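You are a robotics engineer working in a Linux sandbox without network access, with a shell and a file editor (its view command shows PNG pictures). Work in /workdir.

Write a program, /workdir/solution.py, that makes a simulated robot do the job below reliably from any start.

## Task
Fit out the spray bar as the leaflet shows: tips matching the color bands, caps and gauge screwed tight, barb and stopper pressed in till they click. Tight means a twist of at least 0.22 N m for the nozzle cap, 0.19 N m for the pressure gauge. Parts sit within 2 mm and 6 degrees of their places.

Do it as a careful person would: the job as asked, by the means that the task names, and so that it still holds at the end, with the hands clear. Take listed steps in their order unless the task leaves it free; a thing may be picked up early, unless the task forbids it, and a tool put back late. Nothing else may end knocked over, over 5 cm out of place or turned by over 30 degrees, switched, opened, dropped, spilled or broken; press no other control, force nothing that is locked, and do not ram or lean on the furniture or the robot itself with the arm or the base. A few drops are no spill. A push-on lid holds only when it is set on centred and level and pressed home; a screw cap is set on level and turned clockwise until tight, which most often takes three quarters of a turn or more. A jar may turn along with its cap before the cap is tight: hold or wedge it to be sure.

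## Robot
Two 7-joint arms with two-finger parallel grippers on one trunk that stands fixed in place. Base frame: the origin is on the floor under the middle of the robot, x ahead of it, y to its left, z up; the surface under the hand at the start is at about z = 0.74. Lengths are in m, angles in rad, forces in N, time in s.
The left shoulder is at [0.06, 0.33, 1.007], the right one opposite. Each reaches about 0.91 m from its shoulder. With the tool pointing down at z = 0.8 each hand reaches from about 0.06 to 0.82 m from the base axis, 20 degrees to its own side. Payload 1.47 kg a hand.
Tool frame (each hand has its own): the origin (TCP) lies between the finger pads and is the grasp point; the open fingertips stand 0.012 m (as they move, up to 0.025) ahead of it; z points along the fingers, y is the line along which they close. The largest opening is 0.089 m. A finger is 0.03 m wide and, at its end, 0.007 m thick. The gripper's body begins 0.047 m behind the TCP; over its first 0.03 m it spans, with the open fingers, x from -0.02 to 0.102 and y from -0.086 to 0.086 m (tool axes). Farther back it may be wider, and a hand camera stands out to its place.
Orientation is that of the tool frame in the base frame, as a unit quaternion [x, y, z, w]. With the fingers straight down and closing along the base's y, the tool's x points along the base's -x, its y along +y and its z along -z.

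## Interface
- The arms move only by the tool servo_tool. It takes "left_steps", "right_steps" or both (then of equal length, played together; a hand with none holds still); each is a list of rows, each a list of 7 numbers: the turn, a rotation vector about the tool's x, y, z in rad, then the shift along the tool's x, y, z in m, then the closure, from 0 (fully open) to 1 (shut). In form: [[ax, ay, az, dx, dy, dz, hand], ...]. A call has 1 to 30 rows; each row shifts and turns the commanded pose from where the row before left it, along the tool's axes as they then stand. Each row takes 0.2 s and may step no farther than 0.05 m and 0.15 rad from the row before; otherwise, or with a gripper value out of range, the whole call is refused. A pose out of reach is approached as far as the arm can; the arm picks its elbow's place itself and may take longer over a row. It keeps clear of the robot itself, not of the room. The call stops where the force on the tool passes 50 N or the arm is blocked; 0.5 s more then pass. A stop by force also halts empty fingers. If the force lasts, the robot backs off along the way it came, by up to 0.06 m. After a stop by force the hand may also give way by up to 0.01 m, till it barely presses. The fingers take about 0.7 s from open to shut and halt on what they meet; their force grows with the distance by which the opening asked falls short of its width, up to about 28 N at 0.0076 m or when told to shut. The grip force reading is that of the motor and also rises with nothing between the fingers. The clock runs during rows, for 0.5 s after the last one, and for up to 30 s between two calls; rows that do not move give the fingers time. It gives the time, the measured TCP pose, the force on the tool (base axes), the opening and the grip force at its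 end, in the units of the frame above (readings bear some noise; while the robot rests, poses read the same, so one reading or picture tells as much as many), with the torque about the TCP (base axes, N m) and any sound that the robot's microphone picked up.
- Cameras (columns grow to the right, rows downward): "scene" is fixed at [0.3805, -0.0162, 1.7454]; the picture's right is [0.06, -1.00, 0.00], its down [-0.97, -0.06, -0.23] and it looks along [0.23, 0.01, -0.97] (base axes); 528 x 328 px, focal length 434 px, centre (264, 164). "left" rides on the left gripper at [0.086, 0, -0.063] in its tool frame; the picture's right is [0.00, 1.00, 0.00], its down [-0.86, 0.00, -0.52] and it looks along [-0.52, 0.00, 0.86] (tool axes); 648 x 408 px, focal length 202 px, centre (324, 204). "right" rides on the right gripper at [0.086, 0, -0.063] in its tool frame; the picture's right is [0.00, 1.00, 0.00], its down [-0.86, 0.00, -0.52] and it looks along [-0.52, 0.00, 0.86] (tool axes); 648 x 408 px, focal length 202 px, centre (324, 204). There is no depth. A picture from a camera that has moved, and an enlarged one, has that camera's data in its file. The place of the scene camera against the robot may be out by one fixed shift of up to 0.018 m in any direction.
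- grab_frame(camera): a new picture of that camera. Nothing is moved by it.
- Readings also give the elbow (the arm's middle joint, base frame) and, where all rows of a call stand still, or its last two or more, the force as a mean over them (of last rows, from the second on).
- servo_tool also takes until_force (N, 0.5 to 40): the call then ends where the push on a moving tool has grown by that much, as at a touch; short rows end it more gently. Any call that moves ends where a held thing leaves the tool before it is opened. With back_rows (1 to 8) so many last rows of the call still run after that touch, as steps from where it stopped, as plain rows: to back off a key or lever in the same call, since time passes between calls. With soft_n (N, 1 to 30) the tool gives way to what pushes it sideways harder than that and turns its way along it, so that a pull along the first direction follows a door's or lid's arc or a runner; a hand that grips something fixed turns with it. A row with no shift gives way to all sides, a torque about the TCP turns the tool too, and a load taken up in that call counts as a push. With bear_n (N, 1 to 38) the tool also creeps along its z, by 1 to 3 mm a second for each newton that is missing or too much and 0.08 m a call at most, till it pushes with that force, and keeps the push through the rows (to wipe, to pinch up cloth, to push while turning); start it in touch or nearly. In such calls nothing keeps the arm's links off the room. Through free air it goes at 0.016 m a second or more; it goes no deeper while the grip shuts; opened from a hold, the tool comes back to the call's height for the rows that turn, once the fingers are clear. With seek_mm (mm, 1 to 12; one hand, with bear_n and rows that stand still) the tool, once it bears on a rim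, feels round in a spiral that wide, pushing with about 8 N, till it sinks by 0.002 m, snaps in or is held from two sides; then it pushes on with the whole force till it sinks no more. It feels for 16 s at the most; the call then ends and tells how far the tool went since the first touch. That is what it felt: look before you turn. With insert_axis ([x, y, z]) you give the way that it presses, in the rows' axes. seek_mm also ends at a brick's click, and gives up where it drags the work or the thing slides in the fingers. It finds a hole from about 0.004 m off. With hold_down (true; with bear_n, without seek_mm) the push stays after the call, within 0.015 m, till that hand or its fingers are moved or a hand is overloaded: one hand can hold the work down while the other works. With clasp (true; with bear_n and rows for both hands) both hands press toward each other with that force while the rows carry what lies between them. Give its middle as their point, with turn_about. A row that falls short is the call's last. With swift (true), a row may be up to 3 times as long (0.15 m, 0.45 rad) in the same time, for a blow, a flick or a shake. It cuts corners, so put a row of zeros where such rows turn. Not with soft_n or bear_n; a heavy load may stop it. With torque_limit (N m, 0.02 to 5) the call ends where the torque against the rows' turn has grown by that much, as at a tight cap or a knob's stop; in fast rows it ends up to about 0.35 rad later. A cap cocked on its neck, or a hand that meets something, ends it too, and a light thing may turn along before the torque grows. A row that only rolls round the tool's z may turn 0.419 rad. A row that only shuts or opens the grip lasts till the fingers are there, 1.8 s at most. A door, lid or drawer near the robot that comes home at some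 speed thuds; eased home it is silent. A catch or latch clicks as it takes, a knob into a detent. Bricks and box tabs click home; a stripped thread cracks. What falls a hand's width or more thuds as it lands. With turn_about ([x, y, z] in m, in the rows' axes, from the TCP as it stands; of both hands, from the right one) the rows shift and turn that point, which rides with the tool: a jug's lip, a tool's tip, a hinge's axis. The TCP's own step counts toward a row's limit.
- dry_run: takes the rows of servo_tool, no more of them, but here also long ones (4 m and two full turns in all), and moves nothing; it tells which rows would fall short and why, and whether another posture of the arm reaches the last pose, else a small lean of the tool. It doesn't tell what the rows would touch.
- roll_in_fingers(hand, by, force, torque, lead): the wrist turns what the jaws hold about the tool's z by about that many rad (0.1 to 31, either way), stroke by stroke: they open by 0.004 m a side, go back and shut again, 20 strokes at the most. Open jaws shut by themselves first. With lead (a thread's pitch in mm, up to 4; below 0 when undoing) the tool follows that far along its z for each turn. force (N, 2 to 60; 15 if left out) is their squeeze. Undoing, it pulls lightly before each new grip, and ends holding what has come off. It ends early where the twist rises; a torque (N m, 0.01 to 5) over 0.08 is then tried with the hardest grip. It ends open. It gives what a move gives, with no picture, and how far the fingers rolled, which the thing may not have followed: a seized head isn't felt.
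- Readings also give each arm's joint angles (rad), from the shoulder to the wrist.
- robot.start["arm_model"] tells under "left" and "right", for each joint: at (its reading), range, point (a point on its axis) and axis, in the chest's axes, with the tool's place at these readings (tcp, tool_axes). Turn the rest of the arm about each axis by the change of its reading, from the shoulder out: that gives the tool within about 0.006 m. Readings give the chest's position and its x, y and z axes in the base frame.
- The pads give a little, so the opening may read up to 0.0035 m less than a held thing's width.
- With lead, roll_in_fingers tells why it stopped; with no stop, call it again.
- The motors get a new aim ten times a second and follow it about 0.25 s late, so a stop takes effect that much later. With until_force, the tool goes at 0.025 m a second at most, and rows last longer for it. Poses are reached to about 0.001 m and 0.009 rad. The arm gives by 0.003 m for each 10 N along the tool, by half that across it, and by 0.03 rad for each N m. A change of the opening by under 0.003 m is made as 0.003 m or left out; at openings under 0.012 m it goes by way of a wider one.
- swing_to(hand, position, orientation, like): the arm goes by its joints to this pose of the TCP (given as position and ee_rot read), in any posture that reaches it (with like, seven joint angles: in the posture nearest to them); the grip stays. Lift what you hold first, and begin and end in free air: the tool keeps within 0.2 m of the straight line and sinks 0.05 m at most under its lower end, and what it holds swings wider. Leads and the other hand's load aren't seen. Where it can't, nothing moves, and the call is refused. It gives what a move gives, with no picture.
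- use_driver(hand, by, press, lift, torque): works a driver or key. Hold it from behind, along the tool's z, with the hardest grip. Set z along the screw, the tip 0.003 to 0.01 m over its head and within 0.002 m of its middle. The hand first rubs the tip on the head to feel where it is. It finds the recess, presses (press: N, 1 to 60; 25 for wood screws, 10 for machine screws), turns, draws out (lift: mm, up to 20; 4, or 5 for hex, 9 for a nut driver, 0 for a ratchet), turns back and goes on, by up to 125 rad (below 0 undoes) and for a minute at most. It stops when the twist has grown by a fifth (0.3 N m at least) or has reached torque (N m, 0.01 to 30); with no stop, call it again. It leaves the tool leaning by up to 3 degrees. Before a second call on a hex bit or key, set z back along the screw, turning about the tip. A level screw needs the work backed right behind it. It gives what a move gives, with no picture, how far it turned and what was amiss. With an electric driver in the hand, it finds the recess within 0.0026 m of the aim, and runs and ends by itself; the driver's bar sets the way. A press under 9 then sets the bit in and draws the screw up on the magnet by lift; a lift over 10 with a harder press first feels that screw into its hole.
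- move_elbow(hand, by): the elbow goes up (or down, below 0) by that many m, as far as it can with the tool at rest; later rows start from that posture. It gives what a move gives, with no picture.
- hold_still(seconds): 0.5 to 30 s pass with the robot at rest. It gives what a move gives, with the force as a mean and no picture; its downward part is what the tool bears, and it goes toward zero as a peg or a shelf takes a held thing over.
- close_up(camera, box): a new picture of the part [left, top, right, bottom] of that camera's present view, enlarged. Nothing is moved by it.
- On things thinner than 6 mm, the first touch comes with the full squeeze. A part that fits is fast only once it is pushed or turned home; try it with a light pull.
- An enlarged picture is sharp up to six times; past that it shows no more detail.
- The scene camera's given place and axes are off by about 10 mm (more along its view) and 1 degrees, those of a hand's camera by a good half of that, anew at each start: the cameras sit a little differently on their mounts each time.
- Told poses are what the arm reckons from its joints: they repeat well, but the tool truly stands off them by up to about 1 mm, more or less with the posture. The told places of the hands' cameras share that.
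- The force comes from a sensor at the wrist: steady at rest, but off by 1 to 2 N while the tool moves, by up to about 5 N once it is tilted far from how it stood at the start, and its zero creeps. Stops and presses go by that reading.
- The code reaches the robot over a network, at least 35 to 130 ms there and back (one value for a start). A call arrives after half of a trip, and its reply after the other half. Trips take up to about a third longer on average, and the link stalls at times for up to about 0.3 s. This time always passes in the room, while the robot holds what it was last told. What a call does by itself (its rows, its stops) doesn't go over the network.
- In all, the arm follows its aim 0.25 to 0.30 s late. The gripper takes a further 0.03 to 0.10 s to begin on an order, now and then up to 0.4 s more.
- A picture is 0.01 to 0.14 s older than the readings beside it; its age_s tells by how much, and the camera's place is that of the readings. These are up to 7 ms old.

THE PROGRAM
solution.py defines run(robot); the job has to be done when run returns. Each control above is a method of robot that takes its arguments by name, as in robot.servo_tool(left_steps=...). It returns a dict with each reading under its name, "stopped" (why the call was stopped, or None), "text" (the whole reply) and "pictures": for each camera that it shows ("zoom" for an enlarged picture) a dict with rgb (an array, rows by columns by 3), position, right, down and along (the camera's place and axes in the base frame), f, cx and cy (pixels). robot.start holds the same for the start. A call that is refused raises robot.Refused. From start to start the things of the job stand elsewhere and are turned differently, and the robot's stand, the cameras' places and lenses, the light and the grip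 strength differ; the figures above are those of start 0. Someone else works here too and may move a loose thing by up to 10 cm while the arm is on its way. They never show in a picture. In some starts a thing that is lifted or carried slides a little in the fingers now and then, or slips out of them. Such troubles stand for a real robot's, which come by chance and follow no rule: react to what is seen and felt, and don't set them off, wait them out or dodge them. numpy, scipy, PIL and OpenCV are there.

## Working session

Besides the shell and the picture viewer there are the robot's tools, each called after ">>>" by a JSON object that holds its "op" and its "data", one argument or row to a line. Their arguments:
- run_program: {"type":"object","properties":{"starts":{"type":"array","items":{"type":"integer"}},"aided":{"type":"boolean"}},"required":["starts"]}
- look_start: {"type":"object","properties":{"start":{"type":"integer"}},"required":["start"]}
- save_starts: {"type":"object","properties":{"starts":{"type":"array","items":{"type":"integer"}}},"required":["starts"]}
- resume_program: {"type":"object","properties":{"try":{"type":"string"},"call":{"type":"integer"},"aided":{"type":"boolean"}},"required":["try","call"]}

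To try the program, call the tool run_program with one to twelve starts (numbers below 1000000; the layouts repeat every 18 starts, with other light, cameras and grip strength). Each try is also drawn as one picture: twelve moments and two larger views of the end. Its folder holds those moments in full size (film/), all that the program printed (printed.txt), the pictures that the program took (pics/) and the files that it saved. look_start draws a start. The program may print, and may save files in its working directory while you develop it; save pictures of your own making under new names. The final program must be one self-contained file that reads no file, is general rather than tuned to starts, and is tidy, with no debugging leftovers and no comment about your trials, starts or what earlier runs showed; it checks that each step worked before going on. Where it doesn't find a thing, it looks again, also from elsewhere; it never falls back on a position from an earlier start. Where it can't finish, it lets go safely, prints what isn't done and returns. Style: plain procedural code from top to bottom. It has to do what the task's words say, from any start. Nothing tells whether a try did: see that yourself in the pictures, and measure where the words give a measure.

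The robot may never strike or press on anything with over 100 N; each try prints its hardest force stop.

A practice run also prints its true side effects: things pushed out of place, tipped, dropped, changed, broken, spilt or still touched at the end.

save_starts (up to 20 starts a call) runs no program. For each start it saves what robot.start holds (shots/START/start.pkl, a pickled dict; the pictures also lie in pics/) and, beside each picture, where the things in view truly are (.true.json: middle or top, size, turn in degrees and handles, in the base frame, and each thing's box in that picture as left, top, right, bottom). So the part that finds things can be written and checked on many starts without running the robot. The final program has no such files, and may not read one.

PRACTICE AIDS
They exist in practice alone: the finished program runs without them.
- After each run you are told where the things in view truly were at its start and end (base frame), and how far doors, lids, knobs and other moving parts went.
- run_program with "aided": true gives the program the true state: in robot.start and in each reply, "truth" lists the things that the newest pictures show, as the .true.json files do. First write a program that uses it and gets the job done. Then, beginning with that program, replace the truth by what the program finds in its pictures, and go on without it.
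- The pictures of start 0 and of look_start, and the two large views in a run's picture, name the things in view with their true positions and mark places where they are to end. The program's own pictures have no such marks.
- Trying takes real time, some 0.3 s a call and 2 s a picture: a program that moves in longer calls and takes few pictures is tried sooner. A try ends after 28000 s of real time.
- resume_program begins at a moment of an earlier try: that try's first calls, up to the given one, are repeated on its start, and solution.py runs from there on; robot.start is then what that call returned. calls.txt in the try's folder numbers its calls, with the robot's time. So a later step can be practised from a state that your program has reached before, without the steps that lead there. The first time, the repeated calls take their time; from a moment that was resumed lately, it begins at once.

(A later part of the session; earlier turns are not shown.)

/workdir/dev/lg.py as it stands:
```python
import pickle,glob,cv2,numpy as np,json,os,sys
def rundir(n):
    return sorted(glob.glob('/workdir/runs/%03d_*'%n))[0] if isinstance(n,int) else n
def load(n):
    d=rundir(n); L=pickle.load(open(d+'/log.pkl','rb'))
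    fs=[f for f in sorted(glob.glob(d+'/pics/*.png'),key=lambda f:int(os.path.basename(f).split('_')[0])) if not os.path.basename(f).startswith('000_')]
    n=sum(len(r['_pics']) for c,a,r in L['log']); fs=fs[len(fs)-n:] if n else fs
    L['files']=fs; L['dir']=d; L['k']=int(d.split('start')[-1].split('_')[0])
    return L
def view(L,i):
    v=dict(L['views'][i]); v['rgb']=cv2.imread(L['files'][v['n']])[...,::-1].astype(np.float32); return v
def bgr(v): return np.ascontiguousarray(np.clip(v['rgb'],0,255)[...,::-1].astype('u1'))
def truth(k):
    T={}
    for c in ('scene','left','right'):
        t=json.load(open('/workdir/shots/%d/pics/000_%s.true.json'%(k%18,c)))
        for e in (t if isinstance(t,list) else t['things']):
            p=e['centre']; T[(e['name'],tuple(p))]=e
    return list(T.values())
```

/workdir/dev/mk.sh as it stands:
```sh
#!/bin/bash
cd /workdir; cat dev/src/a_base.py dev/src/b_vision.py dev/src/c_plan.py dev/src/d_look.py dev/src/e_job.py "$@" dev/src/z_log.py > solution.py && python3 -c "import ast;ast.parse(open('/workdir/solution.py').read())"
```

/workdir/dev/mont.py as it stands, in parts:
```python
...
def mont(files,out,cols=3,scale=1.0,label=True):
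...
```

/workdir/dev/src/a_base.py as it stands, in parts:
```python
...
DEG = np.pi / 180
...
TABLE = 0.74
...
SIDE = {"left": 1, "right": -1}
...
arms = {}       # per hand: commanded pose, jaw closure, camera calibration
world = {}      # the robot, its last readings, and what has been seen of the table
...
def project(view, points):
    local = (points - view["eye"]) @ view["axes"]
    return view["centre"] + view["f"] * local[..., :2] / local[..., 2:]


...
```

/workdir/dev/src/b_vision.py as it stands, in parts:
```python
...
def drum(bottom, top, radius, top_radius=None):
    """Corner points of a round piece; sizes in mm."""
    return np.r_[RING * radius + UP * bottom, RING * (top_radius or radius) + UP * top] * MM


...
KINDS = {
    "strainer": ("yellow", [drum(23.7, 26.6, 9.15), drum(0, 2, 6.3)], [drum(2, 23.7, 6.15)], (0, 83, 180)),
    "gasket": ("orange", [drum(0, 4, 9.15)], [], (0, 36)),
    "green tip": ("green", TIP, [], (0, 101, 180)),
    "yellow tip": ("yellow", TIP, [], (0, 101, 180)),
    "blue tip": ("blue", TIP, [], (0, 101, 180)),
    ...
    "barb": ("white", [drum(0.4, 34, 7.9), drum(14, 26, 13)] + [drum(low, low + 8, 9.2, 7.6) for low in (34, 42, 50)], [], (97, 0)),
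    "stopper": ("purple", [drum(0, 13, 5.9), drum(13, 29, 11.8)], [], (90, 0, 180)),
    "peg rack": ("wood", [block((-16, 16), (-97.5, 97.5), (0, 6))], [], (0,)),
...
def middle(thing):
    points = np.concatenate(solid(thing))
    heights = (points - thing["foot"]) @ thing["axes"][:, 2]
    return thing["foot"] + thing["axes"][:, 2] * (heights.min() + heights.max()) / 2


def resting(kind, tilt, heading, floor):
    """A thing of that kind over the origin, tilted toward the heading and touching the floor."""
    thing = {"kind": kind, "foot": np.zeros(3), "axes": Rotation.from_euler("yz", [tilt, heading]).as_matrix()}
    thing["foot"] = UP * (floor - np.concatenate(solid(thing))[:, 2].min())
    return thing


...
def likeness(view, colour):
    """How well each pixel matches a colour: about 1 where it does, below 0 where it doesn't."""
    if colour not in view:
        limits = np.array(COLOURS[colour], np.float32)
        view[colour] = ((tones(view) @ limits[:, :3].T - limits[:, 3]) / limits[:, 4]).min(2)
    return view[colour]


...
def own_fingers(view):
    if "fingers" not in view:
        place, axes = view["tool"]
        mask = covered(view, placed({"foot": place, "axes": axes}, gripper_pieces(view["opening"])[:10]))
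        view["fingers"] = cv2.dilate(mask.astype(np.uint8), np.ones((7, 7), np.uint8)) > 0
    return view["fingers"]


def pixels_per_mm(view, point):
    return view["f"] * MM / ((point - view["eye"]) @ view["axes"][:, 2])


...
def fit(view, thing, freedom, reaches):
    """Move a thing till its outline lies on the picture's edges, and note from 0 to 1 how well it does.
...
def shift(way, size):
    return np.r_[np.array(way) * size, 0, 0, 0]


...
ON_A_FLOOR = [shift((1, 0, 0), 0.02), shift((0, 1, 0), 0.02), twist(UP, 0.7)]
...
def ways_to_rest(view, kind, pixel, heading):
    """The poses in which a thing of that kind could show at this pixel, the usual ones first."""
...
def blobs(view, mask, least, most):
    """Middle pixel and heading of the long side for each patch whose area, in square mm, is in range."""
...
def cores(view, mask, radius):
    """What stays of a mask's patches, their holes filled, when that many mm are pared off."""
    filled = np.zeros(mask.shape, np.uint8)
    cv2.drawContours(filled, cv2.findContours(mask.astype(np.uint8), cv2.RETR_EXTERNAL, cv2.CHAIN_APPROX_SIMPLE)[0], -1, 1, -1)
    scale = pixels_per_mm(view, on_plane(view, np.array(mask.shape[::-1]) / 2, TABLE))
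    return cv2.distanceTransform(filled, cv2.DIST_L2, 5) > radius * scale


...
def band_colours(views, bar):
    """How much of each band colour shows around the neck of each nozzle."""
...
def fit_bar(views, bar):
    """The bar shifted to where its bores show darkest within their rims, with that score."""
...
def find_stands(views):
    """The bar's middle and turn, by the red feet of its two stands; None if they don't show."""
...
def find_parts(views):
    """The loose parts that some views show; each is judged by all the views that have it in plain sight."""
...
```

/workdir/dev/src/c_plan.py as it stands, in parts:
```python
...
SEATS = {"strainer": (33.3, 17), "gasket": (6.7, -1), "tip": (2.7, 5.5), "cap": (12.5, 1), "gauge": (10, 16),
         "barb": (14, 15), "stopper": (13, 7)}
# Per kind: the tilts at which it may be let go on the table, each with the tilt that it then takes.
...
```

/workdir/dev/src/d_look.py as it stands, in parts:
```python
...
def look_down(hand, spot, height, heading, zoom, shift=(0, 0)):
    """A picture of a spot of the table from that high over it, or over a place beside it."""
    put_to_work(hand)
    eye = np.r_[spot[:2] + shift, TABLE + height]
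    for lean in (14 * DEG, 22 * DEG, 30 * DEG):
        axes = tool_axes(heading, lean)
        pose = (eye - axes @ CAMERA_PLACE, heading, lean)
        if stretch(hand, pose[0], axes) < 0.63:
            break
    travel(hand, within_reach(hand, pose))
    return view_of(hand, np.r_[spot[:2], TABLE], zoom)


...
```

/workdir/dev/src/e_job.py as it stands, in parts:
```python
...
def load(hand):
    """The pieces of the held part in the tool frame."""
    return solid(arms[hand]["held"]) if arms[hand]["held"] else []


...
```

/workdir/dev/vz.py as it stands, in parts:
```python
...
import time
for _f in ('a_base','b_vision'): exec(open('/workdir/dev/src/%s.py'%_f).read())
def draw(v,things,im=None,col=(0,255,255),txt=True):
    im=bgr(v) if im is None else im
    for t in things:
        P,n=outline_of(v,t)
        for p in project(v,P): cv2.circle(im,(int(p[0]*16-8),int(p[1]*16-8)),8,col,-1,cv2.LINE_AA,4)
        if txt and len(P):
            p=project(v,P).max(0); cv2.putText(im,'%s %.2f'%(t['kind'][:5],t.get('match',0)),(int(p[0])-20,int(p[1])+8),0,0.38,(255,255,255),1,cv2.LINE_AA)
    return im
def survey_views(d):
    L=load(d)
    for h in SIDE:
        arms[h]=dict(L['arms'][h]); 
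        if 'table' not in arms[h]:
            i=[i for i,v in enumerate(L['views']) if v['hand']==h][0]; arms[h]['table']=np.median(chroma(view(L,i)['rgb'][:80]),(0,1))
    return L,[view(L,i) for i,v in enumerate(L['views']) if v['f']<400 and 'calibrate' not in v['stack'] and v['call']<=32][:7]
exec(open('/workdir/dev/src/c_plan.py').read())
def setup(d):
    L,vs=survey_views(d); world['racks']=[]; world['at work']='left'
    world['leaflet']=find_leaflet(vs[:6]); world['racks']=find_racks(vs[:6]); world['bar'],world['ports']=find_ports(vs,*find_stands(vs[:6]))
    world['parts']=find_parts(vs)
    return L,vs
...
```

```bash
cd /workdir && head -3 runs/022_start3/notes.txt | cut -c1-100; cat > dev/t24.py <<'E'
exec(open('/workdir/dev/vz.py').read())
if len(sys.argv)>1: KINDS['stopper']=('purple',eval(sys.argv[1]),[],(90,0,180))
ims=[]
for d,call,rank in (('022_start0',335,0),('022_start0',357,1),('022_start0',376,0),('022_start0',398,0),('022_start8',444,1),('022_start8',420,0),('022_start2',386,0),('022_start7',332,0)):
    L=load('runs/'+d); world['racks']=[]
    for h in SIDE: arms[h]=dict(L['arms'][h])
    i=[i for i,v in enumerate(L['views']) if v['call']==call][0]; v=view(L,i)
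    m=(likeness(v,'purple')>0)&~own_fingers(v); b=list(blobs(v,cores(v,m,1),100,3000))[0]
    res=[max((fit(v,t,ON_A_FLOOR,(7,4,2,1,0.6)) for t in things),key=lambda t:t['match']) for things in ways_to_rest(v,'stopper',*b)]
    print(d,call,rank,[round(r['match'],2) for r in res])
    im=draw(v,[res[rank]],txt=False); c=project(v,middle(res[rank])).astype(int); r=int(pixels_per_mm(v,middle(res[rank]))*21)
    im=cv2.copyMakeBorder(im,200,200,200,200,0)[c[1]+200-r:c[1]+200+r,c[0]+200-r:c[0]+200+r]; ims.append(cv2.resize(im,(320,320),interpolation=cv2.INTER_CUBIC))
mont(ims,'/workdir/v/a.png',4,1.0)
E
python3 dev/t24.py
```

```text
  96 50 close [('strainer', 0.84)]
  96 50 PLAN strainer [579.7, -140.9] 0  right 0.54 [-30.0, 30.0, 0.0, 30.0] 21.5 0.0 1.0
 102 53 hover strainer [-0.3, 0.0, 0.0] 0.94
022_start0 335 0 [0.65, 0.38, 0.64]
022_start0 357 1 [0.37, 0.44, 0.54]
022_start0 376 0 [0.44, 0.46, 0.41]
022_start0 398 0 [0.69, 0.29, 0.54]
022_start8 444 1 [0.26, 0.84, 0.48]
022_start8 420 0 [0.57, 0.2, 0.46]
022_start2 386 0 [0.81, 0.28, 0.58]
022_start7 332 0 [0.54, 0.29, 0.48]
```

View /workdir/v/a.png

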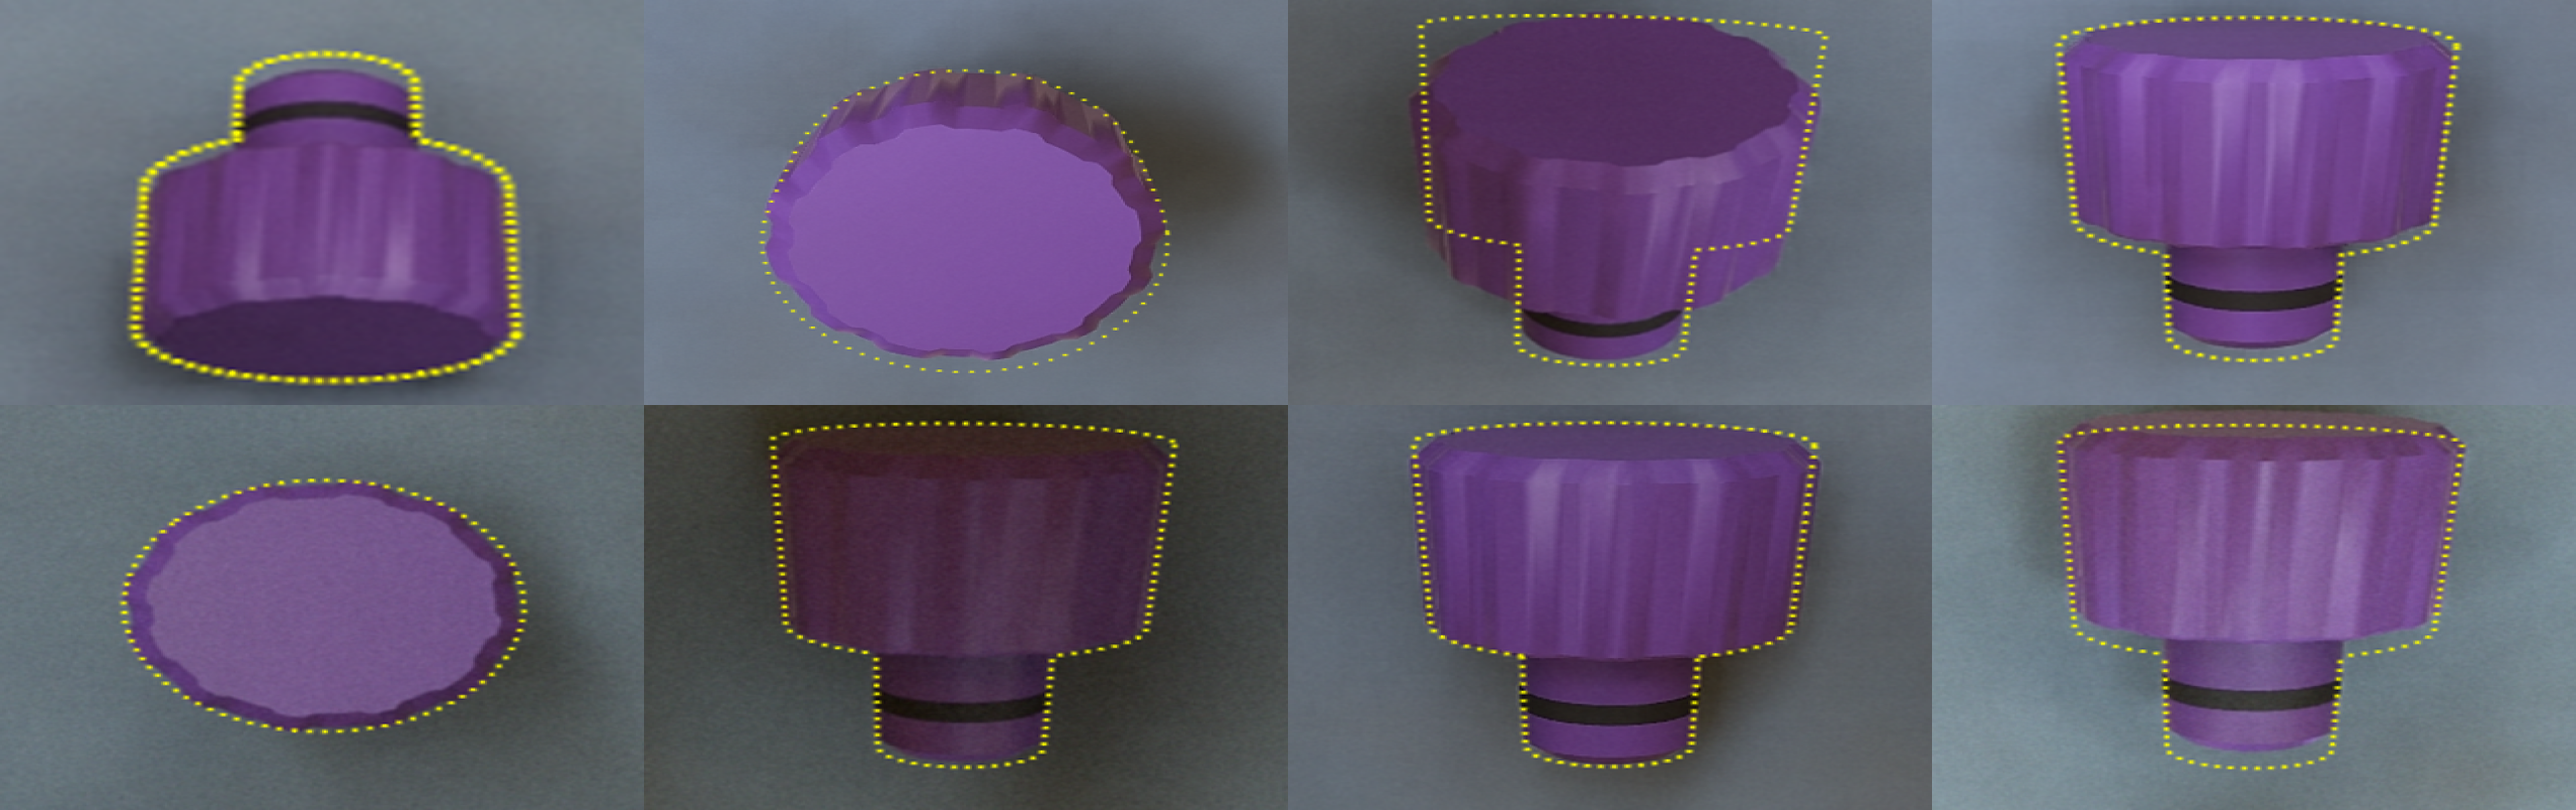

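```bash
cd /workdir && cat > dev/t25.py <<'E'
exec(open('/workdir/dev/vz.py').read())
data=[]
for d,call,rank in (('022_start0',335,0),('022_start0',357,1),('022_start0',376,2),('022_start0',398,0),('022_start8',444,1),('022_start8',420,0),('022_start2',386,0),('022_start7',332,0),('022_start3',335,0)):
    L=load('runs/'+d); world['racks']=[]
    for h in SIDE: arms[h]=dict(L['arms'][h])
    i=[i for i,v in enumerate(L['views']) if v['call']==call][0]; v=view(L,i)
    m=(likeness(v,'purple')>0)&~own_fingers(v); data.append((v,list(blobs(v,cores(v,m,1),100,3000))[0],rank))
def setk(a,top,c,R,r,t):
    KINDS['stopper']=('purple',[drum(0,a,r),drum(a,top-c,R),drum(top-c,top,R,R-c)],[],(90,0,t,180))
P=[13,28,1.5,11.8,5.9,66]; setk(*P)
def allfits(): return [[max((fit(v,t,ON_A_FLOOR,(7,4,2,1,0.6)) for t in things),key=lambda t:t['match']) for things in ways_to_rest(v,'stopper',*b)] for v,b,rank in data]
F=allfits(); heads=[np.arctan2(f[d[2]]['axes'][1,1],f[d[2]]['axes'][0,1])-np.pi/2 for f,d in zip(F,data)]
def score(P):
    setk(*P); s=[]
    for (v,b,rank),f,h in zip(data,F,heads):
        t=resting('stopper',KINDS['stopper'][3][rank]*DEG,h,TABLE); t['foot'][:2]=f[rank]['foot'][:2]
        s.append(fit(v,t,ON_A_FLOOR,(2,1,0.6,0.4))['match'])
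    return np.mean(s)
best=score(P); print(best)
for it in range(3):
    for j,st in enumerate((0.5,0.5,0.5,0.2,0.2,2)):
        for sg in (1,-1):
            while True:
                Q=list(P); Q[j]+=sg*st; s=score(Q)
                if s>best+0.002: P,best=Q,s
                else: break
    print(P,best)
setk(*P)
for f,d in zip(allfits(),data): print(d[2],[round(r['match'],2) for r in f])
E
python3 dev/t25.py
```

```text
0.7692889819151761
[12.5, 28, 1.5, 11.8, 5.9, 64] 0.7889203434902409
[12.5, 28, 1.5, 11.8, 5.9, 64] 0.7889203434902409
[12.5, 28, 1.5, 11.8, 5.9, 64] 0.7889203434902409
0 [0.92, 0.44, 0.68, 0.58]
1 [0.43, 0.79, 0.52, 0.41]
2 [0.52, 0.54, 0.85, 0.43]
0 [0.92, 0.32, 0.46, 0.54]
1 [0.27, 0.91, 0.46, 0.46]
0 [0.66, 0.26, 0.42, 0.39]
0 [0.78, 0.37, 0.55, 0.54]
0 [0.7, 0.31, 0.59, 0.39]
0 [0.61, 0.31, 0.36, 0.33]
```

```bash
cd /workdir && python3 - <<'E'
def sub(f,a,b):
    p='/workdir/dev/src/'+f; s=open(p).read(); assert s.count(a)==1,(f,a,s.count(a)); open(p,'w').write(s.replace(a,b))
sub('b_vision.py','[drum(0, 13, 5.9), drum(13, 29, 11.8)], [], (90, 0, 180))','[drum(0, 12.5, 5.9), drum(12.5, 26.5, 11.8), drum(26.5, 28, 11.8, 10.3)], [], (90, 65, 0, 180))')
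sub('c_plan.py','"stopper": (13, 7)','"stopper": (12.5, 7)')
E
cat > dev/t26.py <<'E'
exec(open('/workdir/dev/vz.py').read())
L,vs=setup('runs/022_start0')
for calls in ((352,354),(369,371),(393,395)):
    V=[view(L,i) for i,v in enumerate(L['views']) if v['call'] in calls]
    print([(round(np.degrees(np.arccos(p['axes'][2,2].clip(-1,1)))),round(p['agreed'],2)) for p in find_parts(V) if p['kind']=='stopper'])
L,vs=survey_views('runs/022_start3'); world['racks']=[]
st=find_stands(vs[:6]); print(st)
for half in (0,np.pi):
    bar=max((fit_bar(vs,{"foot":st[0],"axes":Rotation.from_euler("z",st[1]+half+off*DEG).as_matrix()}) for off in np.arange(-4,4.1,0.5)),key=lambda b:b['score'])
    print(bar['score'],bar['foot'],band_colours(vs,bar))
mont([bgr(v) for v in vs[3:7]],'/workdir/v/a.png',2,1.0)
E
python3 dev/t26.py
```

```text
[(0, 0.62)]
[(65, 0.7)]
[(90, 0.81)]
(array([ 0.702, -0.184,  0.74 ]), np.float64(0.0))
7.963379204273224 [ 0.7   -0.184  0.74 ] [[263. 225.   0.  17.]
 [  0. 518.   0.   0.]
 [  0.   9. 237.  65.]
 [  0.  18.   0.  14.]]
4.760203314945102 [ 0.7   -0.184  0.74 ] [[  0.   9. 237.  65.]
 [  0. 518.   0.   0.]
 [263. 225.   0.  17.]
 [  0.   0.   0.   0.]]
```

View /workdir/v/a.png

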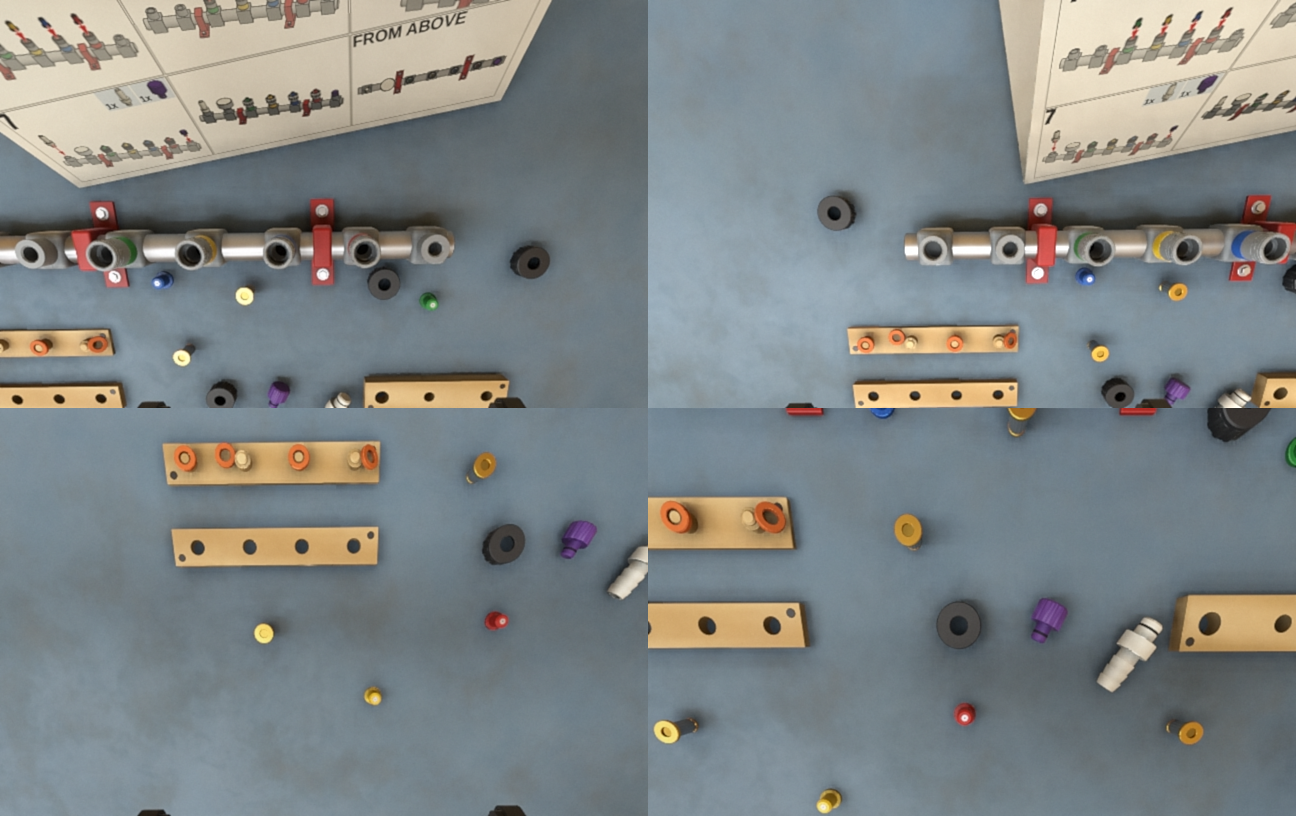

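```bash
cd /workdir && python3 - <<'E'
def sub(f,a,b):
    p='/workdir/dev/src/'+f; s=open(p).read(); assert s.count(a)==1,(f,a,s.count(a)); open(p,'w').write(s.replace(a,b))
sub('d_look.py','''    for lean in (14 * DEG, 22 * DEG, 30 * DEG):
''','''    for lean in np.array([14, 22, 30]) * DEG + 0.6 * np.arctan(max(0, -shift[0]) / height):
''')
E
cat > dev/sub.py <<'E'
def sub(f,a,b,n=1):
    p='/workdir/dev/src/'+f; s=open(p).read(); assert s.count(a)==n,(f,a,s.count(a)); open(p,'w').write(s.replace(a,b))
E
dev/mk.sh
```

```text
(no output)
```

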